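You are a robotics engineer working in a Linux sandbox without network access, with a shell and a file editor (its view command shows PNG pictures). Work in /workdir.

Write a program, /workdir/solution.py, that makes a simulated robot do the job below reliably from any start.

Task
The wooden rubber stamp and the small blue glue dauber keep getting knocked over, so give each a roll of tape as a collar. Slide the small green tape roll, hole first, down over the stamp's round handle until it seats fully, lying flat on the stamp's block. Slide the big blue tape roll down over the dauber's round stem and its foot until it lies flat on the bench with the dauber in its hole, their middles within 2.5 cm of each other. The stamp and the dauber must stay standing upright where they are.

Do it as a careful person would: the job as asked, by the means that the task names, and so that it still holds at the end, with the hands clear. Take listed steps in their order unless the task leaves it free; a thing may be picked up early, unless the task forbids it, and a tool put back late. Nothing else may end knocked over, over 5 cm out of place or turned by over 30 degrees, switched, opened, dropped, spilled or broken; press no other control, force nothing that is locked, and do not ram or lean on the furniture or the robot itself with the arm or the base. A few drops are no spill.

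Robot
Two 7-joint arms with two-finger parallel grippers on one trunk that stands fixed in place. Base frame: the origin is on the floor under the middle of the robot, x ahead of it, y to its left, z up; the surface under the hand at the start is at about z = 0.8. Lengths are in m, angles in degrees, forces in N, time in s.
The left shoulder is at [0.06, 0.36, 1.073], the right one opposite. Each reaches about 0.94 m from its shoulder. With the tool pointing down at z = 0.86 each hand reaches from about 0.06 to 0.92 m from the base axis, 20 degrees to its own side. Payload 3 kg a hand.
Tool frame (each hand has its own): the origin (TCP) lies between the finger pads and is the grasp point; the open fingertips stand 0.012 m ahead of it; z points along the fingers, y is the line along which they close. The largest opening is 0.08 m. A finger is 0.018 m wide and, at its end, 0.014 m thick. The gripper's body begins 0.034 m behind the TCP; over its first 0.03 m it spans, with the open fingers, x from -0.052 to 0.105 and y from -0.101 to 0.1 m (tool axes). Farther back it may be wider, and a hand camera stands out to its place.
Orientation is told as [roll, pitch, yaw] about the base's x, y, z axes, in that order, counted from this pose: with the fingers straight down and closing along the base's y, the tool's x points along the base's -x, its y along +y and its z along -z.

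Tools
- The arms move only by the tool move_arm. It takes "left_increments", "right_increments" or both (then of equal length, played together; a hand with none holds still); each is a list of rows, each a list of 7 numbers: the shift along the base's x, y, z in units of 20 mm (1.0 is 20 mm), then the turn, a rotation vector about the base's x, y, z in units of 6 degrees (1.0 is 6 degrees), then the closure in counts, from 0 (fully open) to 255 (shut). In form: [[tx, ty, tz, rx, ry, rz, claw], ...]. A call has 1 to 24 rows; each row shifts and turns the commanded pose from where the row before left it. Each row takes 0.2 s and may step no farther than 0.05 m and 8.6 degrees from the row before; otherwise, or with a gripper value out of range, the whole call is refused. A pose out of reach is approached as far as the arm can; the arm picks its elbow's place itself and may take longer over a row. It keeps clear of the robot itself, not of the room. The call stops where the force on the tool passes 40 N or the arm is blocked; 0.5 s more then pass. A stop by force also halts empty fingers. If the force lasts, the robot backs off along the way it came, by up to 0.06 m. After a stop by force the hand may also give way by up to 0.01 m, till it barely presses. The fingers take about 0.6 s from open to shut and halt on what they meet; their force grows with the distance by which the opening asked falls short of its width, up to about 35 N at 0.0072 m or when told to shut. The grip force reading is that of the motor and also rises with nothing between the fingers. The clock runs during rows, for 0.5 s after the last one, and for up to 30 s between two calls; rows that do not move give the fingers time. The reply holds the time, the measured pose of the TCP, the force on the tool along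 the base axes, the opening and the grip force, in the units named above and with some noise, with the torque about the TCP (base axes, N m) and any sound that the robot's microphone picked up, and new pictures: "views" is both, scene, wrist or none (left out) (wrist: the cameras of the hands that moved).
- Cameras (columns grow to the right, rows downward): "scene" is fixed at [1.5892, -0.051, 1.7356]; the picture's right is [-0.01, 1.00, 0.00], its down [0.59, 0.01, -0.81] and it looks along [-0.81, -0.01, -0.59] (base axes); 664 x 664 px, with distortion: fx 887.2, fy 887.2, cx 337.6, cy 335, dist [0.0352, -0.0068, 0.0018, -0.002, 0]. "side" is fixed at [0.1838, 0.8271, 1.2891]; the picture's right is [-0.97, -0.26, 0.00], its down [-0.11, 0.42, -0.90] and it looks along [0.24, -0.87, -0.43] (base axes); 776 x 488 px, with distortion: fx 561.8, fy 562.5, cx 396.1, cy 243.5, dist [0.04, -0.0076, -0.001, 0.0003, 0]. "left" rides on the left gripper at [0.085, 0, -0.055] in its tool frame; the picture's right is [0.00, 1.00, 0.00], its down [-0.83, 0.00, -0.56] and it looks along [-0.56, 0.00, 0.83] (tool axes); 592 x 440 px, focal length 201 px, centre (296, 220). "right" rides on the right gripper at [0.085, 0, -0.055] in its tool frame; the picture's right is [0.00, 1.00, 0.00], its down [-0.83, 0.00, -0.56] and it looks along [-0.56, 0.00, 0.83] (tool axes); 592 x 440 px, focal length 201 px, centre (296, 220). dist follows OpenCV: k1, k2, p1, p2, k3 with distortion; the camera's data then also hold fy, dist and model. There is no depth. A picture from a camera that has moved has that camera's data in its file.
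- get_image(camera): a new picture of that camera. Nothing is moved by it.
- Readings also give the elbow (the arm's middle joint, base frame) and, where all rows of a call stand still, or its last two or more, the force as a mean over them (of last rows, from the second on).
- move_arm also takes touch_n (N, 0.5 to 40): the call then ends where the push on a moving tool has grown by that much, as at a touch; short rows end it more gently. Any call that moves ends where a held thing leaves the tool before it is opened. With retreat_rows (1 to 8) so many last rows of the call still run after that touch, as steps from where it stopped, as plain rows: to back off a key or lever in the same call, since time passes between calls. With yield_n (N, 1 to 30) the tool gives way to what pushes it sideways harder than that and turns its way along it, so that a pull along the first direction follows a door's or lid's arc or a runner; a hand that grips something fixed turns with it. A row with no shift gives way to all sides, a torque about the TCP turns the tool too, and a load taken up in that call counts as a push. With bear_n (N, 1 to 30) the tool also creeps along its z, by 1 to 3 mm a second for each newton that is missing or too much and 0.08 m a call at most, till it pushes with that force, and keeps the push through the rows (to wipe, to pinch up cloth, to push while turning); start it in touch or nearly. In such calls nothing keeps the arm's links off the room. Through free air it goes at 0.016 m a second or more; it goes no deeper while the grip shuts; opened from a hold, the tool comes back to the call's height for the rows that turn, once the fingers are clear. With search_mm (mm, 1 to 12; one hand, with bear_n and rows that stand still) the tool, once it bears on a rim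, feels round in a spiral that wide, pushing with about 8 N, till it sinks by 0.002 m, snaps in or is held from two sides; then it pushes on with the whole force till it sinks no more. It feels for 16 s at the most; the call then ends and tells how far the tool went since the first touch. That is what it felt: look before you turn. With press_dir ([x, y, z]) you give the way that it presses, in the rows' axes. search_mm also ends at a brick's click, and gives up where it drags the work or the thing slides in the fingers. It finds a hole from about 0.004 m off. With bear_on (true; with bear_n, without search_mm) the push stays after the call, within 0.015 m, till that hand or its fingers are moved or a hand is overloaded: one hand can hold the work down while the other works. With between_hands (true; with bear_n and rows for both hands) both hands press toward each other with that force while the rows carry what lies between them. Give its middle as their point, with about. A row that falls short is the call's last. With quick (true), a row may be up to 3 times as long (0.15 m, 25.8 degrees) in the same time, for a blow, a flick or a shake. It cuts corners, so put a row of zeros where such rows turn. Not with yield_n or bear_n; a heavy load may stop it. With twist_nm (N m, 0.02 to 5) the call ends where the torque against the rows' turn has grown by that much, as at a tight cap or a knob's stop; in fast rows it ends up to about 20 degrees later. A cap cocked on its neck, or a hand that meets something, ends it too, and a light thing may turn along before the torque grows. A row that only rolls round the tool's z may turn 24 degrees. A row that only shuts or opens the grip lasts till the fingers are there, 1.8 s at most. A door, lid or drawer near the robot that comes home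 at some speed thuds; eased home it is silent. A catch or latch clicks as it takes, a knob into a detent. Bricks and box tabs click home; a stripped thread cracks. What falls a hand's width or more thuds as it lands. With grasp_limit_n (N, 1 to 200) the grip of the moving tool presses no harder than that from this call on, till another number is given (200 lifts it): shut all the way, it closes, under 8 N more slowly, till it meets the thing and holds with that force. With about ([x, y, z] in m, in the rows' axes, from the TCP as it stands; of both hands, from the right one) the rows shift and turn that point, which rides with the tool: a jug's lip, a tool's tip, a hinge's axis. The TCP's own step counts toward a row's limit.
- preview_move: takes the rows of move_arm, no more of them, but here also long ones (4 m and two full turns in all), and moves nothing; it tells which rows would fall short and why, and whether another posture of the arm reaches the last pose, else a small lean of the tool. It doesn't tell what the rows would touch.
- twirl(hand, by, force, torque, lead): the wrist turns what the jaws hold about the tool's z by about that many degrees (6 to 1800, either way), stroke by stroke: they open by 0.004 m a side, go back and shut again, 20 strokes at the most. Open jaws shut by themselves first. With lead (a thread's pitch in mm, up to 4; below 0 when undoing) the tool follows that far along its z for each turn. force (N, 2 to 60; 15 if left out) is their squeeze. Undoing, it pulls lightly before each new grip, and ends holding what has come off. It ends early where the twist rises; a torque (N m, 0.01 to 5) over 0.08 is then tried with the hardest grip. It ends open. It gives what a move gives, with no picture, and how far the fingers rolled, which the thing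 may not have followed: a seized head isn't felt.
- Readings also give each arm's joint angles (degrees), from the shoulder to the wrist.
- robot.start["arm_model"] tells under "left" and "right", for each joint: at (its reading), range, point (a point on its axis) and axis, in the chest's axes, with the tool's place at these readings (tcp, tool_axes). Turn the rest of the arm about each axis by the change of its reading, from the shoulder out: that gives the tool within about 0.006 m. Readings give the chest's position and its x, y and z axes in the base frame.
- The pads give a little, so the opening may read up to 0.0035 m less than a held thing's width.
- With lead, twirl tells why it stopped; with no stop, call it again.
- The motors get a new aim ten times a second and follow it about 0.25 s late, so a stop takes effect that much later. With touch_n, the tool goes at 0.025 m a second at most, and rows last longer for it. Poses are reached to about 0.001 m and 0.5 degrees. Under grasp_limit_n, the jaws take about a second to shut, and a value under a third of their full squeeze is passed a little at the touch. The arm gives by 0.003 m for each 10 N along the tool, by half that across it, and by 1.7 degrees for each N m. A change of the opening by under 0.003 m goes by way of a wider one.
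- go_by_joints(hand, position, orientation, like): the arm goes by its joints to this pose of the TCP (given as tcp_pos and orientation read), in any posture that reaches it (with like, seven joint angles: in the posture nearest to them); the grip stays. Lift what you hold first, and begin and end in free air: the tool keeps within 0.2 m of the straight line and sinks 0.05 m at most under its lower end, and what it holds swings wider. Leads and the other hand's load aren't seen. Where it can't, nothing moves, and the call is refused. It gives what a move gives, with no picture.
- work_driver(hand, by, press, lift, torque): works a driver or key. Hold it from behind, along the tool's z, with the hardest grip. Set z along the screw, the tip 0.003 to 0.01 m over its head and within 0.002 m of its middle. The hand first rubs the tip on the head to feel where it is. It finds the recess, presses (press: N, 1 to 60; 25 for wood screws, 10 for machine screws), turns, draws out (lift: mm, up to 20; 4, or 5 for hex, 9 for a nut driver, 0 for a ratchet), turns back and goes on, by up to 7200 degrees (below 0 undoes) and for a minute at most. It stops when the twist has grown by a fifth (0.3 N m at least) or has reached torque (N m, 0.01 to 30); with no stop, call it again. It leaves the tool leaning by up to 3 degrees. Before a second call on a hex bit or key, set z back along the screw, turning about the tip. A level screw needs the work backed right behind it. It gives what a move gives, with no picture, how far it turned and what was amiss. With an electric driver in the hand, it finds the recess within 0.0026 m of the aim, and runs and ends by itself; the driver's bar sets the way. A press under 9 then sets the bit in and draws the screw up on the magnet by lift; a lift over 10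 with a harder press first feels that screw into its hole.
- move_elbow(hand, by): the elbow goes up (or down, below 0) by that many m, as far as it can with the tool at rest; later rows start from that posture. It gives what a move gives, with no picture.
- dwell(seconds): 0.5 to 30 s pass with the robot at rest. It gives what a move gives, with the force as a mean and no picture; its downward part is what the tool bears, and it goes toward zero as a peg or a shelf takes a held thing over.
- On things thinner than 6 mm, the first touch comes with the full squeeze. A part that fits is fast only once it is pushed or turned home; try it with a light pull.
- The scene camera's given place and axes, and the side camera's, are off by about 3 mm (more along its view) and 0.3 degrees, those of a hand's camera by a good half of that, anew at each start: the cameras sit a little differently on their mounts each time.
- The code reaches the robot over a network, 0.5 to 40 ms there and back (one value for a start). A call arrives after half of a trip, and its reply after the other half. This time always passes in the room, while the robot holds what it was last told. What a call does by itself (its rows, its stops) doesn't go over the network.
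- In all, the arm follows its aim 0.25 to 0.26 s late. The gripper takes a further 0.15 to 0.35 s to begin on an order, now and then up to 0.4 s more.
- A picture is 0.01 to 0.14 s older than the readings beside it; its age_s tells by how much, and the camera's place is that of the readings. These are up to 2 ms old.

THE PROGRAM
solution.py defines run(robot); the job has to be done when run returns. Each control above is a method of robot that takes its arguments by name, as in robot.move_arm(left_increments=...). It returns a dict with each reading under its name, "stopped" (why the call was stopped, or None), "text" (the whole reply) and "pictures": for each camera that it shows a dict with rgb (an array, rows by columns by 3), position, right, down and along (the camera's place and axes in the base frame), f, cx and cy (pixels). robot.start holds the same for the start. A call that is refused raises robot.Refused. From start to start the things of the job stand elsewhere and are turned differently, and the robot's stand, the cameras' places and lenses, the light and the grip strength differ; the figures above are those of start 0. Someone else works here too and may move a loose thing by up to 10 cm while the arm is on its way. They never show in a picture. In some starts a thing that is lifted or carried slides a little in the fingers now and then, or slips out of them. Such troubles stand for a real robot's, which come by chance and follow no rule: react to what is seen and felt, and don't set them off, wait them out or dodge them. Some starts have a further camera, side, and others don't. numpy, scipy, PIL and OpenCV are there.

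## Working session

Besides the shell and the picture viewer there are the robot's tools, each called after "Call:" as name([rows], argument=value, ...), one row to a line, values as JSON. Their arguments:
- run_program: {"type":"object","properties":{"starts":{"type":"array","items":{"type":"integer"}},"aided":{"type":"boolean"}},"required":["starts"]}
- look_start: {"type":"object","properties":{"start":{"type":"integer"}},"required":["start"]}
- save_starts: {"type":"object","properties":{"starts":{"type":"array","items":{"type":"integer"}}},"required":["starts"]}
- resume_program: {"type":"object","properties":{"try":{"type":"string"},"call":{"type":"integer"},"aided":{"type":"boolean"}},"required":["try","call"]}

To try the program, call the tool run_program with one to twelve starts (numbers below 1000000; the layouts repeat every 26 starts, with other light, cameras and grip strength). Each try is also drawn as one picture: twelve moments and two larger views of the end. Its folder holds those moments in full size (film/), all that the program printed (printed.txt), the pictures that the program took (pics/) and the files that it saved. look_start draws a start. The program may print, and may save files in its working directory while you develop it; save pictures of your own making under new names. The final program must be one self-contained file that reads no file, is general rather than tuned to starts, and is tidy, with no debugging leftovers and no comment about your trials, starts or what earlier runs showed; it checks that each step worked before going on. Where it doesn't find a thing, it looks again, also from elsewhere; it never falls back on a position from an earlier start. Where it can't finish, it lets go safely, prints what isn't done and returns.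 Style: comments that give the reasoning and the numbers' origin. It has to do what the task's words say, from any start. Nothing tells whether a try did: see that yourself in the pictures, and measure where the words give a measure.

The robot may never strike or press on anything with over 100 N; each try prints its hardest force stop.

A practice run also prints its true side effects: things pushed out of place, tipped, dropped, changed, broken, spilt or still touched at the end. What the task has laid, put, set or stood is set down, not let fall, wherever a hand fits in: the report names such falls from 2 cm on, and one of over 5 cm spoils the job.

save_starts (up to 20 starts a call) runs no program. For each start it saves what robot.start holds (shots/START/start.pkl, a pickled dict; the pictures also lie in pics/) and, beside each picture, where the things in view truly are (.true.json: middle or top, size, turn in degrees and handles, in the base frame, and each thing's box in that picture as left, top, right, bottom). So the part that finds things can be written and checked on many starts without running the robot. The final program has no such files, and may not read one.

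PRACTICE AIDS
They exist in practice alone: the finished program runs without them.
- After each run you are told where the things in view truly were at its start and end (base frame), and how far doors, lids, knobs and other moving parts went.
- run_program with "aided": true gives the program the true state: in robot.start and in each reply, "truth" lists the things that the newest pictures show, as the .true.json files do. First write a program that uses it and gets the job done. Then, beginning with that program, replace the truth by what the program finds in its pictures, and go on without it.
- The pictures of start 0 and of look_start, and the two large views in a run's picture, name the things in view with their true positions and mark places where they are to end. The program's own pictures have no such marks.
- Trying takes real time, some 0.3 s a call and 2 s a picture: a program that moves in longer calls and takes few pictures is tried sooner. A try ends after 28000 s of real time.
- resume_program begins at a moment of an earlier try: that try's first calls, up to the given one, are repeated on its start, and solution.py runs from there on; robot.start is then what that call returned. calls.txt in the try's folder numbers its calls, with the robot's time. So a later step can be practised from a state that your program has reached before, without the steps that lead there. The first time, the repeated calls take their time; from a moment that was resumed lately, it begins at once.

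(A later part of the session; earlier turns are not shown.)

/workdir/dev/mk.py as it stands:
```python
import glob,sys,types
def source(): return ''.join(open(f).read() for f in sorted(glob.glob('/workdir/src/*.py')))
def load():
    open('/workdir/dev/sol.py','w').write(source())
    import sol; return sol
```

View /workdir/dev/s.jpg

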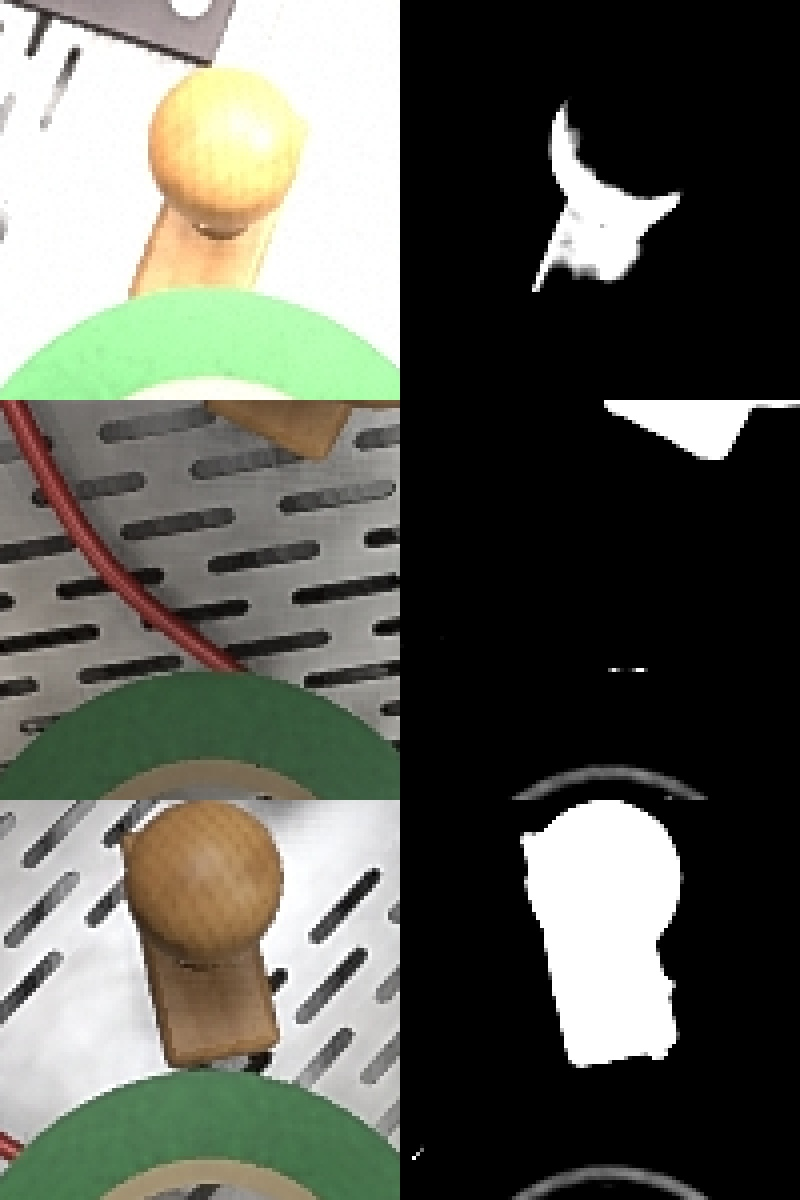

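```bash
cd /workdir; md5sum solution.py final_v4.py; cat src/a_head.py src/b_vision.py
```

```text
a87cd0b2544240b64f4cc37e81c7f277  solution.py
a87cd0b2544240b64f4cc37e81c7f277  final_v4.py
"""Collar the rubber stamp with the green tape roll, then the glue dauber with the blue one.

The program finds the bench and the four things by colour and outline, plans each grip and each
move against a model of the arms and of the bench's equipment, measures roll and peg once more
with the hand's camera, and lowers the roll by feel.  After every step it looks whether the step
worked, and if not it carries on from wherever the things then are.

Lengths are in metres and angles in degrees, in the robot's base frame unless a comment says
otherwise.  "Peg" is the stamp or the dauber.
"""
import copy
import itertools

import cv2
import numpy as np
from scipy.spatial.transform import Rotation

BENCH_Z = 0.8                       # the bench's top, from the task
UP = np.array([0.0, 0.0, 1.0])
HANDS = ("left", "right")


class Setback(Exception):
    """A step did not work; the text says what was seen or felt."""


def turn(axis, degrees):
    return Rotation.from_euler(axis, degrees, degrees=True).as_matrix()


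def norm(v):
    return np.linalg.norm(v, axis=-1)


def ramp(x, low, high):
    return np.clip((x - low) / (high - low), 0, 1)


def cheapest(options):
    """Of tuples that begin with their cost, the one with the least."""
    return min(options, key=lambda option: option[0])


def other_than(hand):
    return HANDS[hand == "left"]


class Pose:
    """A place p and a rotation matrix R."""

    def __init__(self, p, R=np.eye(3)):
        self.p, self.R = np.array(p, float), np.array(R, float)

    def __call__(self, points):
        return np.asarray(points) @ self.R.T + self.p

    def __mul__(self, other):
        return Pose(self(other.p), self.R @ other.R)

    def inverse(self):
        return Pose(-self.p @ self.R, self.R.T)

    @property
    def tilt(self):
        return np.degrees(np.arccos(np.clip(self.R[2, 2], -1, 1)))


# ---------------------------------------------------------------------------------------------
# The things.  Their sizes were measured on close pictures; each has its origin in the middle of
# its underside.
# ---------------------------------------------------------------------------------------------

def turned_part(*profile):
    """Points on a convex solid of revolution, given as (radius, height) pairs."""
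    angles = np.linspace(0, 2 * np.pi, 48, endpoint=False)
    return np.array([(r * np.cos(a), r * np.sin(a), z) for r, z in profile for a in angles])


def box_part(xs, ys, zs):
    return np.array(list(itertools.product(xs, ys, zs)), float)


class Thing:
    """parts are the convex pieces that have the thing's colour; radius and height bound it.
    A roll also has a hole, lined by a cardboard core of the outer radius core."""

    def __init__(self, name, colour, radius, height, parts=None, hole=0.0, core=0.0):
        self.name, self.colour, self.radius, self.height = name, colour, radius, height
        self.parts = parts or [turned_part((radius, 0), (radius, height))]
        self.hole, self.core = hole, core
        self.middle = UP * height / 2


GREEN = Thing("green tape roll", "green", 0.031, 0.019, hole=0.0175, core=0.0205)
BLUE = Thing("blue tape roll", "blue", 0.056, 0.025, hole=0.038, core=0.041)
BLOCK_TOP = 0.0165                  # of the stamp's block, where the green roll comes to lie
STAMP = Thing("rubber stamp", "wood", 0.034, 0.078, [
    box_part((-0.03, 0.03), (-0.0142, 0.0142), (0.005, BLOCK_TOP)),
    turned_part((0.009, BLOCK_TOP), (0.0068, 0.034)),
    turned_part((0.0066, 0.036), (0.0144, 0.056), (0.0154, 0.061), (0.0153, 0.066),
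                (0.0133, 0.0708), (0.0095, 0.0745), (0.0045, 0.0768))])
DAUBER = Thing("glue dauber", "blue", 0.025, 0.052, [
    box_part((-0.0195, 0.0195), (-0.0145, 0.0145), (0.009, 0.0135)),
    turned_part((0.0088, 0.0135), (0.0088, 0.049), (0.0063, 0.052))])


# ---------------------------------------------------------------------------------------------
# Seeing
# ---------------------------------------------------------------------------------------------

class View:
    """One picture with its camera, and for each pixel how surely it has each colour."""

    def __init__(self, camera, picture):
        self.camera = camera
        self.origin = np.array(picture["position"], float)
        self.axes = np.array([picture[k] for k in ("right", "down", "along")], float)
        self.focal = np.array([picture["f"], picture.get("fy") or picture["f"]], float)
        self.centre = np.array([picture["cx"], picture["cy"]]) - 0.5    # as an array index
        self.dist = picture.get("dist")
        self.rgb = cv2.GaussianBlur(np.asarray(picture["rgb"], np.float32), (0, 0), 0.6)
        self.free = np.ones(self.rgb.shape[:2], np.float32)             # 0 where hidden
        # Ratios between the channels don't depend on the brightness (the 10 damps the grain in
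        # the dark), and the grey bench and robot tell the colour cast.
        red, green, blue = np.log(self.rgb + 10).transpose(2, 0, 1)
        a, b = red - green, blue - green
        lit = (self.rgb[..., 1] > 40) & (self.rgb.max(axis=2) < 250)
        for limit in (0.2, 0.1):
            grey = lit & (abs(a) < limit) & (abs(b) < limit)
            if grey.any():
                a, b = a - np.median(a[grey]), b - np.median(b[grey])
        # Each ramp is centred about half way from grey to the measured (a, b): green tape
        # (-0.4, -0.35), blue tape and dauber (-0.25, 0.4), wood (0.2, -0.35), hose (0.8, 0).
        self.colour = {
            "green": ramp(np.minimum(-a, -b), 0.05, 0.15),
            "blue": ramp(b - a, 0.22, 0.38) * ramp(b, 0.08, 0.16) * ramp(-a, -0.02, 0.04),
            "wood": (ramp(a - b, 0.2, 0.36) * ramp(a, 0.04, 0.1) * ramp(-b - 0.4 * a, 0.02, 0.1)
                     * ramp(b, -0.95, -0.75)),
            "red": ramp(a, 0.2, 0.4) * ramp(a + b, 0.1, 0.3)}

    def distort(self, xy):
        if self.dist is None:
            return xy
        k1, k2, p1, p2, k3 = self.dist
        x, y = xy[..., 0], xy[..., 1]
        r2 = np.minimum(x * x + y * y, 2)       # the polynomial folds back far outside the picture
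        gain = 1 + r2 * (k1 + r2 * (k2 + r2 * k3))
        return np.stack([x * gain + 2 * p1 * x * y + p2 * (r2 + 2 * x * x),
                         y * gain + 2 * p2 * x * y + p1 * (r2 + 2 * y * y)], -1)

    def project(self, points):
        """The pixels of points, and the pixels per metre there (below 0 behind the camera)."""
        local = (np.asarray(points) - self.origin) @ self.axes.T
        ahead = local[..., 2] > 0.01
        depth = np.where(ahead, local[..., 2], -1)
        uv = self.distort(local[..., :2] / depth[..., None]) * self.focal + self.centre
        return np.where(ahead[..., None], np.clip(uv, -5000, 5000), -5000), self.focal[0] / depth

    def on_level(self, uv, z):
        """Where the rays of pixels come down to the height z (far away if they never do)."""
        xy = seen = (np.asarray(uv) - self.centre) / self.focal
        for _ in range(4):
            xy = xy + seen - self.distort(xy)
        rays = xy @ self.axes[:2] + self.axes[2]
        return self.origin + rays * (z - self.origin[2]) / np.minimum(rays[..., 2:], -1e-4)

    def cover(self, points):
        """The pixels that a convex solid covers."""
        uv, scale = self.project(points)
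        mask = np.zeros_like(self.free)
        if (scale > 0).all():
            cv2.fillConvexPoly(mask, cv2.convexHull(np.round(uv).astype(np.int32)), 1)
        return mask

    def past(self, thing, pose):
        """This view without what a roll's wall, or a peg's stem, hides (and 1.5 mm around it)."""
        hidden = self.cover(pose(thing.parts[-1]))
        if thing.hole:
            hidden -= np.minimum(*[self.cover(pose(turned_part((thing.hole, z))))
                                   for z in (0, thing.height)]) * hidden
        margin = 1 + 2 * int(np.ceil(0.0015 * abs(self.project(pose(thing.middle))[1])))
        view = copy.copy(self)
        view.free = self.free * (1 - cv2.dilate(hidden, np.ones((margin, margin))))
        return view


def sample(image, uv, outside=0):
    """The image's values at the pixels uv, of any shape (..., 2)."""
    uv = np.asarray(uv, np.float32)
    grid = uv.reshape(len(uv) if uv.ndim > 1 else 1, -1, 2)
    values = cv2.remap(image, grid, None, cv2.INTER_LINEAR, borderValue=outside)
    return values.reshape(uv.shape[:-1] + image.shape[2:])


def crop(image, corner, size):
    shift = np.array([[1, 0, -corner[0]], [0, 1, -corner[1]]], float)
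    return cv2.warpAffine(image, shift, (int(size[0]), int(size[1])), flags=cv2.INTER_NEAREST)


def polygons(view, thing, pose):
    """The thing's look as convex polygons: (corners on the thing, their pixels, sign), with the
    sign 1 for a coloured part and -1 for a roll's core and hole."""
    shapes = [(part, 1) for part in thing.parts]
    eye = pose.inverse()(view.origin)[2]
    if thing.core and not -0.005 < eye < thing.height + 0.005:
        shapes.append((turned_part((thing.core, thing.height if eye > 0 else 0)), -1))
    found = []
    for points, sign in shapes:
        uv, scale = view.project(pose(points))
        if scale.min() <= 0 or np.ptp(uv, axis=0).max() > 700:
            return []
        order = cv2.convexHull(uv.astype(np.float32), returnPoints=False).ravel()
        found.append((points[order], uv[order], sign))
    return found


def match(view, thing, pose, slide):
    """Slide the thing's silhouette by up to slide metres in the picture.  Gives the best score
    (the share of its colour inside, less that in a band around), the pose there, and the share
    of the silhouette that is in view."""
    shapes = polygons(view, thing, pose)
    if not shapes:
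        return 0.0, pose, 0.0
    middle = pose(thing.middle)
    at, scale = view.project(middle)
    band, reach = max(2, round(0.007 * scale)), int(np.ceil(slide * scale))
    pixels = np.vstack([uv for _, uv, _ in shapes])
    corner = np.floor(pixels.min(axis=0)).astype(int) - band
    size = np.ceil(pixels.max(axis=0)).astype(int) + band + 1 - corner
    inside = np.zeros(size[::-1], np.float32)
    for _, uv, sign in shapes:
        cv2.fillConvexPoly(inside, np.round((uv - corner) * 16).astype(np.int32), max(sign, 0),
                           shift=4)
    around = cv2.dilate(inside, cv2.getStructuringElement(cv2.MORPH_ELLIPSE, (2 * band + 1,) * 2))
    around -= inside
    free = crop(view.free, corner, size)
    in_view = float((inside * free).sum() / max(inside.sum(), 1))
    if in_view < 0.3:
        return 0.0, pose, 0.0
    stencil = free * (inside / (inside * free).sum() - around / max((around * free).sum(), 1))
    patch = crop(view.colour[thing.colour], corner - reach, size + 2 * reach)
    patch *= crop(view.free, corner - reach, size + 2 * reach)
    _, score, _, best = cv2.minMaxLoc(cv2.matchTemplate(patch, stencil, cv2.TM_CCORR))
    moved = view.on_level(at + np.array(best) - reach, middle[2])
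    return score, Pose(pose.p + moved - middle, pose.R), in_view


def glimpse(view, thing, pose):
    """For a thing of which little may be in view, the share of that little which has its colour.
    A sheen can grey the dauber's whole top, so colour within that top's radius counts too."""
    inner = np.vstack([0.6 * part + 0.4 * part.mean(axis=0) for part in thing.parts])
    uv, scale = view.project(pose(inner))
    span = 1 + 2 * round(0.008 * abs(scale).mean())
    near = cv2.dilate(view.colour[thing.colour] * view.free, np.ones((span, span)))
    colour = sample(near, uv)[sample(view.free, uv) > 0.99]
    return colour.mean() if len(colour) > len(inner) / 4 else 1.0


def outline(view, thing, pose):
    """Points on the thing that lie on the border of its colour in this view, with their pixels
    and the border's normals, which point away from the colour."""
    rims = []
    for points, uv, sign in polygons(view, thing, pose):
        points, uv = np.vstack([points, points[:1]]), np.vstack([uv, uv[:1]])
        sides = np.diff(uv, axis=0)
        normals = sides[:, ::-1] * [1, -1] / np.maximum(norm(sides), 1e-9)[:, None]
        rims.append((points, uv, sign, normals, np.r_[0, np.cumsum(norm(sides))]))
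    places, directions = [np.zeros((0, 3))], [np.zeros((0, 2))]
    for rim in rims:
        points, _, sign, normals, along = rim
        stations = np.arange(0.5, along[-1], max(2, along[-1] / 120))
        on_thing = np.stack([np.interp(stations, along, c) for c in points.T], -1)
        pixels = view.project(pose(on_thing))[0]
        keep = np.ones(len(stations), bool)
        for other in rims:
            if other is not rim and sign > 0 and other[2] > 0:      # covered by another part?
                keep &= ((pixels[:, None] - other[1][:-1]) * other[3]).sum(-1).max(axis=1) > 1
        places.append(on_thing[keep])
        directions.append(sign * normals[np.searchsorted(along, stations) - 1][keep])
    places = np.vstack(places)
    return places, view.project(pose(places))[0], np.vstack(directions)


def edges(view, thing, pose, reach):
    """For each outline point in view, the place within reach metres along its normal where the
    thing's colour ends.  Gives the points, these pixels, the normals and the steps' heights."""
    points, uv, normals = outline(view, thing, pose)
    if len(points):
        around = uv[:, None] + normals[:, None] * np.array([-3, 0, 3])[:, None]
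        keep = sample(view.free, around).min(axis=1) > 0.99
        points, uv, normals = points[keep], uv[keep], normals[keep]
    if not len(points):
        return points, uv, normals, np.zeros(0)
    span = max(3, np.ceil(reach * view.project(pose(thing.middle))[1]))
    offsets = np.arange(-span - 3, span + 3.1, 0.5)
    lines = uv[:, None] + normals[:, None] * offsets[:, None]
    colour = sample(view.colour[thing.colour], lines)
    step = cv2.filter2D(colour, -1, np.array([[1] * 4 + [0] * 5 + [-1] * 4]) / 4)
    step *= cv2.erode(sample(view.free, lines), np.ones((1, 13))) * (abs(offsets) <= span)
    rough = np.argmax(step - 0.3 * abs(offsets) / span, axis=1)
    # The colour finds the right edge, the steepest change of the raw picture its exact place.
    slope = norm(np.gradient(sample(view.rgb, lines), axis=1)) ** 4 + 1e-9
    slope *= abs(offsets - offsets[rough, None]) <= 2
    found = (slope * offsets).sum(axis=1) / slope.sum(axis=1)
    return points, uv + normals * found[:, None], normals, step[np.arange(len(step)), rough]


def fit(views, thing, pose, z_spread=0.003, tilt_spread=0.2, reach=0.008):
    """Fit the thing's outline to its edges in the views, starting at pose, from whose height and
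    tilt it may be off by about the spreads.  Gives the pose and the share of the outline in view
    that then lies on an edge (0 if too little of it is in view)."""
    middle, R = pose(thing.middle), pose.R
    stiffness = np.diag(np.r_[0.1, 0.1, z_spread, np.radians([tilt_spread] * 2 + [30])] ** -2)
    change, share = np.zeros(6), 0.0
    for width in np.geomspace(reach, 0.0015, 7):
        normal, pull, hits = stiffness.copy(), -stiffness @ change, []
        for view in views:
            points, found, normals, steps = edges(view, thing, pose, width)
            if not len(points):
                continue
            world = pose(points)
            uv, scale = view.project(world)
            miss = ((found - uv) * normals).sum(axis=1)
            by_shift = np.stack([((view.project(world + 1e-4 * axis)[0] - uv) * normals).sum(axis=1)
                                 for axis in np.eye(3)], -1) / 1e-4
            jacobian = np.hstack([by_shift, np.cross(world - pose(thing.middle), by_shift)])
            # Neighbours err alike, so an outline counts as 40 points that are good to a pixel.
            weight = ramp(steps, 0.2, 0.6) / (1 + (miss / (0.5 + 0.3 * width * scale)) ** 2) ** 2
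            weight *= min(1, 40 / len(points))
            normal += jacobian.T * weight @ jacobian
            pull += jacobian.T * weight @ miss
            hits.extend((steps > 0.3) & (abs(miss) < 1 + 0.001 * scale))
        if len(hits) < 12:
            return pose, 0.0
        change, share = change + np.linalg.solve(normal, pull), float(np.mean(hits))
        turned = Rotation.from_rotvec(change[3:]).as_matrix() @ R
        pose = Pose(middle + change[:3] - turned @ thing.middle, turned)
    return pose, share


def hide_hand(view, tool, opening):
    """Leave the fingers and the palm out of a hand camera's view (their sizes from the task and
    from these pictures, plus 2 mm for the play in the camera's mount)."""
    for side in (-1, 1):
        def slab(inner, outer, x, z):
            return box_part((-x, x), side * (opening / 2 + np.array([inner, outer])), [z])
        pad_root = slab(-0.003, 0.018, 0.012, -0.011)
        tip = np.vstack([slab(-0.003, 0.015, 0.012, 0.014), pad_root])
        back = np.vstack([pad_root, slab(0, 0.031, 0.014, -0.022), slab(0, 0.031, 0.014, -0.045)])
        view.free *= (1 - view.cover(tool(tip))) * (1 - view.cover(tool(back)))
    view.free[365:] = 0
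```

```bash
cd /workdir; cat src/e_job.py; cat dev/v1.py | head -60; ls dev runs | head -200
```

```text
# ---------------------------------------------------------------------------------------------
# The job
# ---------------------------------------------------------------------------------------------

TOUCH_N = 3                         # six times the force reading's noise
# Scores of confirm: the least at which a thing counts as seen (the pegs' small outlines are more
# easily mistaken), and that of a thing in plain view.
SURE = {GREEN: 0.4, BLUE: 0.4, STAMP: 0.55, DAUBER: 0.55}
CLEARLY = 0.7
# Where the hand doesn't fit in all the way, a roll has to slide the last bit by itself.  These
# are the gaps that are considered, with their costs; at 32 mm it is just past the stamp's knob.
GAP_COSTS = {0.0: 0, 0.015: 4, 0.024: 9, 0.032: 12}
ATTEMPTS = 16                       # for each collar: a slip or a moved roll costs up to three


class Job:
    """The robot, what it knows of the bench, and the steps of the work."""

    def __init__(self, robot):
        self.robot, self.reading = robot, robot.start
        self.arms = {hand: Arm(hand, robot.start) for hand in HANDS}
        self.yaw = dict.fromkeys(HANDS, 0.0)                    # last asked for, not wrapped
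        self.claw = dict.fromkeys(HANDS, 0)
        self.mount = {hand: np.zeros(3) for hand in HANDS}      # each camera's error, tool frame
        self.came_from = {}                                     # a lowered hand's height before
        self.snags = {hand: [] for hand in HANDS}               # see Planner
        self.bench = None
        self.where = {}                                         # each thing's pose, as last seen
        self.missing = set(SURE)                                # things to be looked for anew
        self.home = {}                                          # a peg's place before a roll fell
        self.pair = ()                                          # the roll and peg being worked on
        self.grip = self.held = None                            # while a roll is in a hand

    # ----- moving

    def tool(self, hand):
        return Pose(self.reading[f"{hand}_tcp_pos"],
                    turn("xyz", self.reading[f"{hand}_orientation"]) @ POINTING_DOWN)

    def stance(self, hand):
        return stance_of(self.tool(hand), self.yaw[hand])

    def joints(self, hand):
        return np.radians(self.reading[f"{hand}_joint angles"])

    def sag(self, hand):
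        """The third joint's angle.  It grows as the elbow creeps sideways from move to move, which
        in the end would twist the arm into its stops."""
        return abs(self.reading[f"{hand}_joint angles"][2])

    def opening(self, hand):
        return self.reading[f"{hand}_opening"]

    def laden(self, hand):
        return self.grip is not None and self.grip.hand == hand

    def load(self):
        """The pose of the roll that is being carried."""
        return self.tool(self.grip.hand) * self.held

    def body(self, hand):
        balls = hand_balls(hand, self.opening(hand))
        if self.laden(hand):
            balls = np.vstack([balls, roll_balls(self.grip.roll, self.held)])
        return balls

    def planner(self, hand, without=(), other_arm=True):
        obstacles = [rod(arm.shoulder - 0.4 * UP, arm.shoulder + 0.09 * UP, 0.11)
                     for arm in self.arms.values()]
        for thing, pose in self.where.items():
            if thing in without or self.grip and thing is self.grip.roll:
                continue
            # The other pair gets a wide berth: it would topple before a touch is felt.
            obstacles += solids_of(thing, pose, 0.0 if thing in self.pair else 0.008)
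        if other_arm:
            other = other_than(hand)
            points = self.arms[other].forward(self.joints(other)[None])[0][0]
            obstacles += [rod(a, b, 0.11) for a, b in (
                points[[0, 3]], points[[3, 4]], self.tool(other)([0.015 * UP, -0.27 * UP]))]
        return Planner(self.arms[hand], self.stance(hand), self.joints(hand), self.bench, obstacles,
                       self.snags[hand])

    def call(self, control, **arguments):
        try:
            self.reading = control(**arguments)
        except self.robot.Refused as refusal:
            raise Setback(f"a move was refused ({refusal})") from None

    def send(self, hand, rows, **options):
        """Play rows of shifts and turns.  Tells whether the hand or the arm met something."""
        for first in range(0, len(rows), 24):
            batch = [[*map(float, row), self.claw[hand]] for row in rows[first:first + 24]]
            self.call(self.robot.move_arm, **{f"{hand}_increments": batch}, **options)
            if self.reading["stopped"] or "leant on" in self.reading["text"]:
                return True
        return False

    def move(self, hand, stances, step=0.04, **options):
        """Go through the stances in rows of at most step, easing in and out.  The rows count from
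        the measured pose, so each move also takes out the error that the last one left."""
        way = np.vstack([self.stance(hand), stances])
        legs = np.diff(way, axis=0)
        along = np.r_[0, np.cumsum(np.maximum(norm(legs[:, :3]) / step,
                                              abs(legs[:, 3:]).sum(axis=1) / min(8, 400 * step)))]
        s = np.linspace(0, 1, int(1.4 * along[-1]) + 2)
        s -= 0.4 * np.sin(2 * np.pi * s) / (2 * np.pi)
        way = np.stack([np.interp(s * along[-1], along, column) for column in way.T], -1)
        axes = tool_axes(way)
        turns = Rotation.from_matrix(axes[1:] @ axes[:-1].transpose(0, 2, 1))
        rows = np.hstack([np.diff(way[:, :3], axis=0) / 0.02, turns.as_rotvec(degrees=True) / 6])
        stopped = self.send(hand, rows, **options)
        self.yaw[hand] = way[np.argmin(norm(way[:, :3] - self.tool(hand).p)) if stopped else -1, 3]
        self.feel_hold(in_doubt=stopped)
        return stopped

    def feel(self, hand, stances, touch_n=TOUCH_N):
        """Move slowly and stop at a touch."""
        return self.move(hand, stances, step=0.005, touch_n=touch_n)

    def set_jaws(self, hand, opening):
        self.claw[hand] = round(255 * (1 - opening / WIDE_OPEN))
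        self.send(hand, np.zeros((3, 6)))

    def feel_hold(self, in_doubt):
        """Notice a roll that has slipped out, by the fingers having shut further; in doubt they get
        the time to.  They are then opened at once, since they may have shut on the peg."""
        grip = self.grip
        if grip and in_doubt:
            self.reading = self.robot.dwell(seconds=0.5)
        if grip and self.opening(grip.hand) < 0.7 * grip.width:
            roll, peg = self.pair
            self.where[roll] = Pose([*self.load().p[:2], BENCH_Z])
            self.missing.add(roll)
            # The big roll is heavy enough to take the dauber along, if it falls on it or close by.
            if peg is DAUBER and norm(self.where[roll].p - self.where[peg].p) < 3 * roll.radius:
                self.missing.add(peg)
                self.home.setdefault(peg, self.where[peg].p)
            self.grip = None
            self.set_jaws(grip.hand, grip.loose)
            raise Setback(f"the {roll.name} has slipped out of the fingers")

    def lower(self, hand, stance):
        """Go down to a stance by feel; rise undoes it."""
        self.came_from.setdefault(hand, self.tool(hand).p[2])
        return self.feel(hand, [stance])

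    def follow(self, hand, way, touch_n=TOUCH_N):
        """Go along a way, by feel wherever it is narrow.  Tells whether something stopped it."""
        narrow = self.planner(hand).rate(way[None], self.body(hand))[1][0] < 0.015
        for slow, legs in itertools.groupby(range(1, len(way)), lambda i: any(narrow[i - 1:i + 1])):
            part = way[list(legs)]
            if self.feel(hand, part, touch_n) if slow else self.move(hand, part):
                self.snags[hand].append(self.stance(hand))
                return True
        return False

    def rise(self, hand):
        """Take a lowered hand straight up again, the one way that is known to be clear.  The
        higher limit for a touch allows for the weight of a roll that is being lifted."""
        if hand in self.came_from:
            low = self.stance(hand)
            high = shifted(low, (self.came_from[hand] - low[2]) * UP)
            stopped = self.follow(hand, np.linspace(low, high, 9), 2 * TOUCH_N)
            del self.came_from[hand]
            if stopped:
                raise Setback(f"the {hand} hand met something on its way up")

    def travel(self, hand, goal):
        """Go to a stance by a planned way.  If the hand is stopped, it backs off along that way."""
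        self.rise(hand)
        held = self.held if self.laden(hand) else None
        way, cost = self.planner(hand).route(goal, self.body(hand), held)
        if cost >= IMPOSSIBLE:
            self.snags[hand].append(goal)
            raise Setback(f"the {hand} hand finds no clear way")
        if self.follow(hand, way):
            reached = np.argmin(norm(way[:, :3] - self.tool(hand).p))
            self.feel(hand, way[max(reached - 1, 0)::-1][:5])
            raise Setback(f"the {hand} hand was stopped on its way")
        if norm(self.tool(hand).p - goal[:3]) > 0.015:
            self.snags[hand].append(goal)
            raise Setback(f"the {hand} hand fell short of its aim")

    def best_stance(self, hand, options):
        """Of (cost, stance) pairs the cheapest, once the room and reach there are counted in."""
        extra, stances = map(np.array, zip(*options))
        costs = extra + self.planner(hand, other_arm=False).rate_visits(
            np.stack([stances, stances], axis=1), self.body(hand))
        return costs.min(), stances[np.argmin(costs)]

    def park(self, hand):
        """Take a hand out to its own side, clear of the bench and of the other arm's work.  There
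        is room there to raise a sagging elbow again."""
        yaw = 65 * OUTWARD[hand]
        goal = np.r_[self.arms[hand].shoulder + 0.33 * heading(yaw) + 0.03 * UP, yaw, 0, 0]
        if norm(self.tool(hand).p - goal[:3]) > 0.02:
            self.travel(hand, goal)
        if self.sag(hand) > 25:
            self.call(self.robot.move_elbow, hand=hand, by=0.3)

    # ----- looking

    def view(self, camera, picture=None):
        view = View(camera, picture or self.robot.get_image(camera=camera)["pictures"][camera])
        if camera in HANDS:
            hide_hand(view, self.tool(camera), self.opening(camera))
            view.origin += self.tool(camera).R @ self.mount[camera]
        return view

    def views(self):
        return [self.view(camera) for camera in self.robot.start["pictures"]]

    def survey(self):
        """Find the bench, and whichever things show.  If the arms hide too much of the bench, they
        draw back and up, through air that they already fill, and it is looked for again."""
        views = [self.view(*entry) for entry in self.robot.start["pictures"].items()]
        for _ in range(3):
            trays, score = find_trays(views)
            if score > 0.22:                        # they score 0.3 to 0.5 in plain view
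                plan, score = find_plan(views, trays)
                if score > 0.8:                     # most of the hose, in one view at least
                    break
            for hand, arm in self.arms.items():
                back = (arm.shoulder - self.tool(hand).p) * [0.2, 0.2, 0] + 0.04 * UP
                self.feel(hand, [shifted(self.stance(hand), back)])
            views = self.views()
        else:
            raise Setback("the bench is not to be made out")
        self.bench = Bench(plan, trays)
        for thing in SURE:
            self.spot(thing, views, standing(thing))

    def spot(self, thing, views, attitudes, doubt=0.0):
        """Search the views for a thing; tells whether it shows."""
        pose, score = find(views, thing, self.bench, attitudes, self.where.get(thing))
        if score < SURE[thing] + doubt:
            return False
        self.where[thing] = pose
        self.missing.discard(thing)
        return True

    def look_at(self, place):
        """Bring a hand's camera over a place, with the place in the middle of its picture and the
        fingers higher than the pegs.  Tells which hand it is, or None if none gets there."""
        def options(hand):
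            for yaw, lean, far in itertools.product(self.arms[hand].yaws(place, 30), (0, 20, 45),
                                                    (0.24, 0.3, 0.38)):
                stance = np.r_[place, yaw, 0, lean]
                aim = np.array([0.085, 0, -0.055]) + far * np.array([-0.56, 0, 0.83])
                yield 20 * far, shifted(stance, -tool_axes(stance) @ aim)

        cost, stance, hand = cheapest((*self.best_stance(hand, options(hand)), hand)
                                      for hand in HANDS)
        if cost >= IMPOSSIBLE:
            return None
        self.park(other_than(hand))
        self.travel(hand, stance)
        return hand

    def look_closer(self, thing):
        """Have a thing found anew from close by, which may show more room at it than it seemed."""
        self.missing.add(thing)
        self.look_at(self.where[thing].p)

    def locate(self, thing):
        """Look for a thing with all cameras, and from one place after another until it shows."""
        places = [self.bench.plan([x, y, 0]) for x in (-0.28, 0.03)
                  for y in (0.15, 0.45, 0.75, -0.1)]
        if thing in self.where:
            last = np.r_[self.where[thing].p[:2], BENCH_Z]
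            places = [last] + sorted(places, key=lambda place: norm(place - last))
        for hand in HANDS:
            self.rise(hand)
        for place in [None] + places:
            if place is not None:
                self.put_down()
                if not self.look_at(place):
                    continue
            views = self.views()
            if thing is DAUBER:                     # which has the colour of its roll
                lies = self.load() if self.grip else self.where[BLUE]
                views = [view.past(BLUE, lies) for view in views]
            # Among the many ways for a roll to lie fallen, one fits a tray's rim fairly well.
            if (self.spot(thing, views, standing(thing))
                    or thing.hole and self.spot(thing, views, tumbled(thing), doubt=0.2)):
                return True
        return False

    def measure(self, thing, view):
        """Take a thing's exact pose from a close view; gives how far it is from where it was."""
        before = self.where[thing]
        pose, score = confirm(view, thing, before, 0.015)
        # A thing in deep shadow scores less; that does if it only bears out what is known.
        if score > (CLEARLY if norm(pose.p - before.p) > 0.003 else SURE[thing]):
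            self.where[thing] = pose
        elif not self.spot(thing, [view], standing(thing) + [(before.R, before(thing.middle)[2])]):
< truncated lines 297-380 >
...ast_later, later)
            yaws = self.arms[grip.hand].yaws(self.where[roll].p, 15)
            cost, yaw = cheapest(zip(self.pick_costs(grip, yaws), yaws))
            if cost < IMPOSSIBLE:
                options.append((cost + min(later, IMPOSSIBLE), cost, grip, yaw))
        if not options or min(grip.cost for grip in grips) < IMPOSSIBLE <= least_later:
            cramped = peg if options else roll
            self.look_closer(cramped)
            raise Setback(f"no hand has room at the {cramped.name}")
        total, cost, grip, yaw = cheapest(options)
        easiest = cheapest(option[1:] for option in options)
        if easiest[0] + fetch_cost + least_later < total:
            cost, grip, yaw = easiest
            grip.cost = IMPOSSIBLE                  # which marks it as only for fetching
        return grip, yaw, cost

    # ----- the steps

    def pick(self, roll, peg, fetch_cost):
        """Take the roll up, with a grip that suits its peg."""
        for hand in HANDS:
            if self.sag(hand) > 45:
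                self.park(hand)
        self.where[roll] = unspun(roll, self.where[roll], np.eye(3))
        grip, yaw, cost = self.choose_grip(roll, peg, fetch_cost)
        hand = grip.hand
        self.park(other_than(hand))
        self.rise(hand)
        self.set_jaws(hand, grip.opening)
        self.travel(hand, grip.pick_way(self.where[roll], yaw)[0])
        view = self.view(hand)
        moved = self.measure_lying(roll, view)
        if moved > 0.02:
            raise Setback(f"the {roll.name} lies {1000 * moved:.0f} mm from where it was seen")
        self.measure_neighbours(roll, view)
        if self.pick_costs(grip, [yaw])[0] > cost + 3:
            raise Setback(f"there is less room at the {roll.name} than it seemed from afar")
        # Down in two stages, the first of which ends with the fingertips just above the roll;
        # after each, the roll has to be where it was.
        for height in (0.025, 0.0):
            touched = self.lower(hand, shifted(grip.stance(self.where[roll], yaw), height * UP))
            if self.measure_lying(roll, self.view(hand)) > 0.004:
                raise Setback(f"the {roll.name} has moved under the hand")
            if touched and norm(self.tool(hand).p - grip.stance(self.where[roll], yaw)[:3]) > 0.004:
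                self.snags[hand].append(self.stance(hand))
                raise Setback(f"the hand met something on its way down to the {roll.name}")
        self.set_jaws(hand, 0)
        width = self.opening(hand)
        if abs(width - grip.width) > 0.007:
            self.set_jaws(hand, grip.opening)
            raise Setback(f"the fingers shut to {1000 * width:.0f} mm, not on the {roll.name}")
        self.grip, self.held = grip, self.tool(hand).inverse() * self.where[roll]
        self.rise(hand)

    def put_on(self, peg):
        """Carry the held roll past its peg to measure that, then slide it down over the peg."""
        grip, hand, roll = self.grip, self.grip.hand, self.grip.roll

        def need_room(cost):
            if cost >= IMPOSSIBLE:
                self.snags[hand].append(self.stance(hand))
                self.put_down()
                self.look_closer(peg)
                raise Setback(f"this grip leaves the hand no room over the {peg.name}")

        def way_to(height):
            return collar_way(roll, self.held, peg, self.where[peg], yaw, height)

        self.rise(hand)
        self.see_hold()
        cost, yaw, lookout = self.best_approach(grip, self.held, peg, 3)
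        need_room(cost)
        self.travel(hand, lookout)
        view = self.see_hold()
        moved = self.measure(peg, view)
        if moved > 0.02:
            raise Setback(f"the {peg.name} stands {1000 * moved:.0f} mm from where it was seen")
        if grip.bite(self.held) < 0.004:
            self.put_down()
            raise Setback(f"the {roll.name} had slid to the fingertips and was laid down")
        self.measure_neighbours(roll, view)
        cost, yaw, gap = self.collar_options(grip, self.held, peg, yaw + np.arange(-10, 11, 2))[0]
        need_room(cost)
        self.travel(hand, way_to(gap)[0])
        # The knob leaves 2 mm all round in the green roll's hole, which is also what the arm may
        # miss a long move by.  So the roll goes over the peg's top in short moves, each aimed anew
        # from a picture, and after that down to 4 mm past its seat, to be stopped by the touch.
        top = peg.height - seat_of(peg)
        for height in (top + 0.005, top - 0.003, top - 0.01, gap or -0.004):
            if height >= top - 0.01 and glimpse(self.see_hold(), peg, self.where[peg]) < 0.5:
                raise Setback(f"the {peg.name} does not show under the roll")
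            if self.lower(hand, way_to(height)[-1]):
                break
        left = self.load().p[2] - BENCH_Z - seat_of(peg)
        # A hand that is stopped early tries another way down first.  Only after two such stops may
        # the roll slide on by itself from as high as the knob.
        if left > (max(gap + 0.008, 0.018) if len(self.snags[hand]) < 2 else 0.042):
            self.snags[hand].append(self.stance(hand))
            raise Setback(f"the {roll.name} stopped {1000 * left:.0f} mm above its seat")
        if peg in self.home:
            self.slide_home(peg)
        self.let_go(BENCH_Z + seat_of(peg))

    def slide_home(self, peg):
        """If the dauber has been taken along, push it back with the roll around its foot, too low
        to tip it.  The foot has 17 mm of play in the hole, so the roll overshoots by that much."""
        hand, stands = self.grip.hand, self.where[peg]
        back = (self.home[peg] - stands.p) * [1, 1, 0]
        if norm(back) > 0.015:                      # more than two cameras may differ by
            low = shifted(self.stance(hand), 0.002 * UP)
            beyond = shifted(low, back * (1 + 0.017 / norm(back)))
            if self.feel(hand, [low, beyond, shifted(low, back)], 2 * TOUCH_N):
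                self.missing.add(peg)
            self.where[peg] = Pose(stands.p + back, stands.R)
        del self.home[peg]

    def let_go(self, level):
        """Release the roll, which then lies at this level, and leave straight upward."""
        self.where[self.grip.roll] = Pose([*self.load().p[:2], level])
        grip, self.grip = self.grip, None
        self.set_jaws(grip.hand, grip.loose)
        self.rise(grip.hand)

    def put_down(self):
        """If a roll is in a hand, lay it on bare bench, near where it was taken.  Within 0.7 m of
        both shoulders, it can then be taken by either hand."""
        if not self.grip:
            return
        hand, roll = self.grip.hand, self.grip.roll
        planner = self.planner(hand)
        grid = itertools.product(*[np.arange(*span, 0.04) for span in BENCH_TOP[:2]], [0])
        places = self.bench.plan(list(grid))
        room = np.minimum(distance(planner.obstacles, places), self.bench.inward(places))
        appeal = 4 * np.minimum(room - roll.radius, 0.06) - norm(places - self.where[roll].p)
        for arm in self.arms.values():
            appeal -= 4 * np.maximum(norm((places - arm.shoulder)[:, :2]), 0.7)
        lows = [(extra, carrying(held, place, yaw)) for place in places[np.argsort(-appeal)[:8]]
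                for yaw in self.arms[hand].yaws(place, 30)
                for held, extra in ((self.held, 0), (self.grip.held * self.grip.rest, 10))]
        ways = [np.linspace(shifted(low, 0.08 * UP), low, 6) for _, low in lows]
        costs = planner.rate_visits(ways, hand_balls(hand, self.grip.loose))
        way = ways[np.argmin(costs + [extra for extra, _ in lows])]
        self.travel(hand, way[0])
        self.lower(hand, shifted(way[-1], -0.004 * UP))
        self.let_go(BENCH_Z)

    def is_collared(self, roll, peg):
        """Whether a close view shows the roll flat on its seat with the peg upright in its hole.
        If the hand that is already there doesn't see that, it looks once more from elsewhere."""
        place = self.where[peg].p
        if norm((self.where[roll].p - place)[:2]) > roll.radius:
            return False
        near = [hand for hand in HANDS if norm(self.tool(hand).p - place) < 0.14]
        for hand in near + [None]:
            view = self.view(hand or self.look_at(place) or "scene")
            peg_score, stands, _ = match(view, peg, self.where[peg], 0.012)
            lies, score = confirm(view.past(peg, stands), roll, self.where[roll], 0.015)
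            if score >= SURE[roll]:
                self.where[roll] = lies
                # Caught on the dauber's foot, the blue roll would tilt by 8 degrees; tipped off the
                # stamp's block, the green one by 35 (its tilt is seen to about 8 from above).
                if (peg_score > 0.35 and norm((lies.p - stands.p)[:2]) < min(0.022, roll.hole)
                        and lies.tilt < (5 if roll is BLUE else 17)
                        and abs(lies.p[2] - BENCH_Z - seat_of(peg)) < 0.012):
                    return True
        if score < SURE[roll]:
            self.missing.add(roll)
            raise Setback(f"the {roll.name} is not where it was laid")
        return False

    def is_undisturbed(self, thing, views):
        return any(match(view, thing, self.where[thing], 0.008)[0] > 0.35 for view in views)

    def collar(self, roll, peg):
        """Work at one collar till it is seen to be on; tells whether it is."""
        self.pair, self.snags = (roll, peg), {hand: [] for hand in HANDS}
        failures = 0                                # of the grip that the hand has now
        for attempt in range(ATTEMPTS):
            try:
                for thing in self.pair:
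                    if thing in self.missing and not self.locate(thing):
                        print(f"The {thing.name} is not to be found"
                              f"{' on the bench' if thing is roll else ' standing upright'}.")
                        return False
                if not self.grip:
                    # A blue roll that has fallen is put on by hand again even if it landed well.
                    # The green one isn't: drawn back over the knob, it might tip the stamp.
                    if peg not in self.home and self.is_collared(roll, peg):
                        return True
                    failures = 0
                    # Fetching first is as bad as passing something at 5 mm, and gets worse with
                    # each attempt, so that it can't go on for ever.
                    self.pick(roll, peg, fetch_cost=8 + 3 * attempt)
                if self.grip.cost < IMPOSSIBLE and failures < 3:
                    self.put_on(peg)
                else:
                    self.put_down()
            except Setback as setback:
                print(f"Setback: {setback}.")
                failures += 1
        self.insist(self.put_down)
        return False

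    def insist(self, step, *arguments):
        """Try a step up to three times; tells whether it worked."""
        for _ in range(3):
            try:
                step(*arguments)
                return True
            except Setback as setback:
                print(f"Setback: {setback}.")
        return False

    def clear_hands(self):
        for hand in HANDS:
            self.insist(self.park, hand)


def run(robot):
    job = Job(robot)
    done = dict.fromkeys([(GREEN, STAMP), (BLUE, DAUBER)], False)
    if job.insist(job.survey):
        for pair in done:
            done[pair] = not job.grip and job.collar(*pair)
        job.clear_hands()
        # With the hands clear, both collars must still show; else they get a close look.
        views = job.views()
        for pair in done:
            if done[pair] and not all(job.is_undisturbed(thing, views) for thing in pair):
                done[pair] = not job.grip and job.collar(*pair)
        job.clear_hands()
    for (roll, peg), worked in done.items():
        print(f"{'Done' if worked else 'NOT DONE'}: the {roll.name} around the {peg.name}.")
from mk import *
sol=load(); globals().update({k:v for k,v in vars(sol).items() if not k.startswith('__')})
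import json,glob
def pic(f):
    p=json.load(open(f[:-4]+'.json')); p['rgb']=cv2.imread(f)[...,::-1].copy(); return p
def tool_of(p):
    A=np.array([p[k] for k in('right','down','along')]).T; B=np.array([[0,1,0],[-.829,0,-.559],[-.559,0,.829]]).T
    u,_,vt=np.linalg.svd(A@B.T); R=u@vt; return Pose(p['position']-R@[.085,0,-.055],R)
if __name__=='__main__':
    rows=[]
    for f in ('026_start26019/pics/020_right.png','026_start26018/pics/033_left.png','026_start26018/pics/036_left.png'):
        p=pic('../runs/'+f); v=View('right',p); c=np.s_[160:260,246:346]
        rows.append(cv2.resize(np.hstack([p['rgb'][c][...,::-1],np.dstack([v.colour['wood'][c]*255]*3).astype(np.uint8)]),None,fx=4,fy=4,interpolation=0))
        print(f,'clipped share',(p['rgb'].max(2)>250).mean().round(2)); print(p['rgb'][180:230:5,300].tolist())
    cv2.imwrite('s.jpg',np.vstack(rows))
dev:
bench.py
build.py
cam.py
det.pkl
ed.py
ev.sh
explore_base.py
k0.txt
k1.txt
k2.txt
ksim.py
lg.sh
m0.jpg
m12.jpg
m15.jpg
m18.jpg
m2.py
m21.jpg
m24.jpg
m3.jpg
m6.jpg
m9.jpg
ma.jpg
mb.jpg
mc.jpg
mc.pkl
mk.py
mont.py
ov.py
rv.py
s.jpg
showp.py
sm.sh
sol.py
sweep.py
t1.py
t10.py
t11.py
t12.py
t13.py
t2.py
t20.py
t21.py
t22.py
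t23.py
t24.py
t25.py
t3.py
t4.py
t5.py
t6.py
t7.py
t8.py
t9.py
truth.py
u1.py
u2.py
u3.py
u4.py
u4.txt
u5.py
u6.py
v1.py
views.pkl
vv.py
wrap.py
x1.py
x2.py
x20.py
x21.py
x22.py
x23.py
x24.py
x25.py
z.jpg
z1.py
z10.py
z11.py
z12.py
z13.py
z2.py
z3.py
z4.py
z5.py
z6.py
z7.py
z8.py
z9.py

runs:
003_start2
007_start31
007_start5
007_start57
007_start83
008_start1
008_start4
009_start0
009_start22
010_start0
010_start18
010_start20
010_start22
010_start3
010_start7
011_start11
011_start18
011_start20
011_start23
012_start18
013_start10
013_start12
013_start13
013_start14
013_start15
013_start16
013_start17
013_start21
013_start44
013_start6
013_start8
013_start9
014_start104
014_start106
014_start108
014_start109
014_start115
014_start122
014_start124
014_start126
014_start127
014_start19
014_start24
014_start25
015_start0
015_start11
015_start17
015_start18
015_start20
015_start21
015_start23
015_start9
016_start1
016_start10
016_start14
016_start15
016_start23
016_start3
016_start4
016_start7
017_start10
017_start14
017_start3
017_start4
018_start10
018_start4
019_start13
019_start2
019_start23
019_start5
019_start7
020_start10
020_start13
020_start23
020_start4
020_start7
021_start200
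021_start201
021_start202
021_start203
021_start204
021_start205
021_start206
021_start207
021_start208
021_start209
021_start210
021_start211
022_start202
023_start202
024_start12
024_start202
024_start208
025_start212
025_start213
025_start214
025_start215
025_start216
025_start217
025_start218
025_start219
025_start220
025_start221
025_start222
025_start228
026_start26000
026_start26001
026_start26015
026_start26016
```

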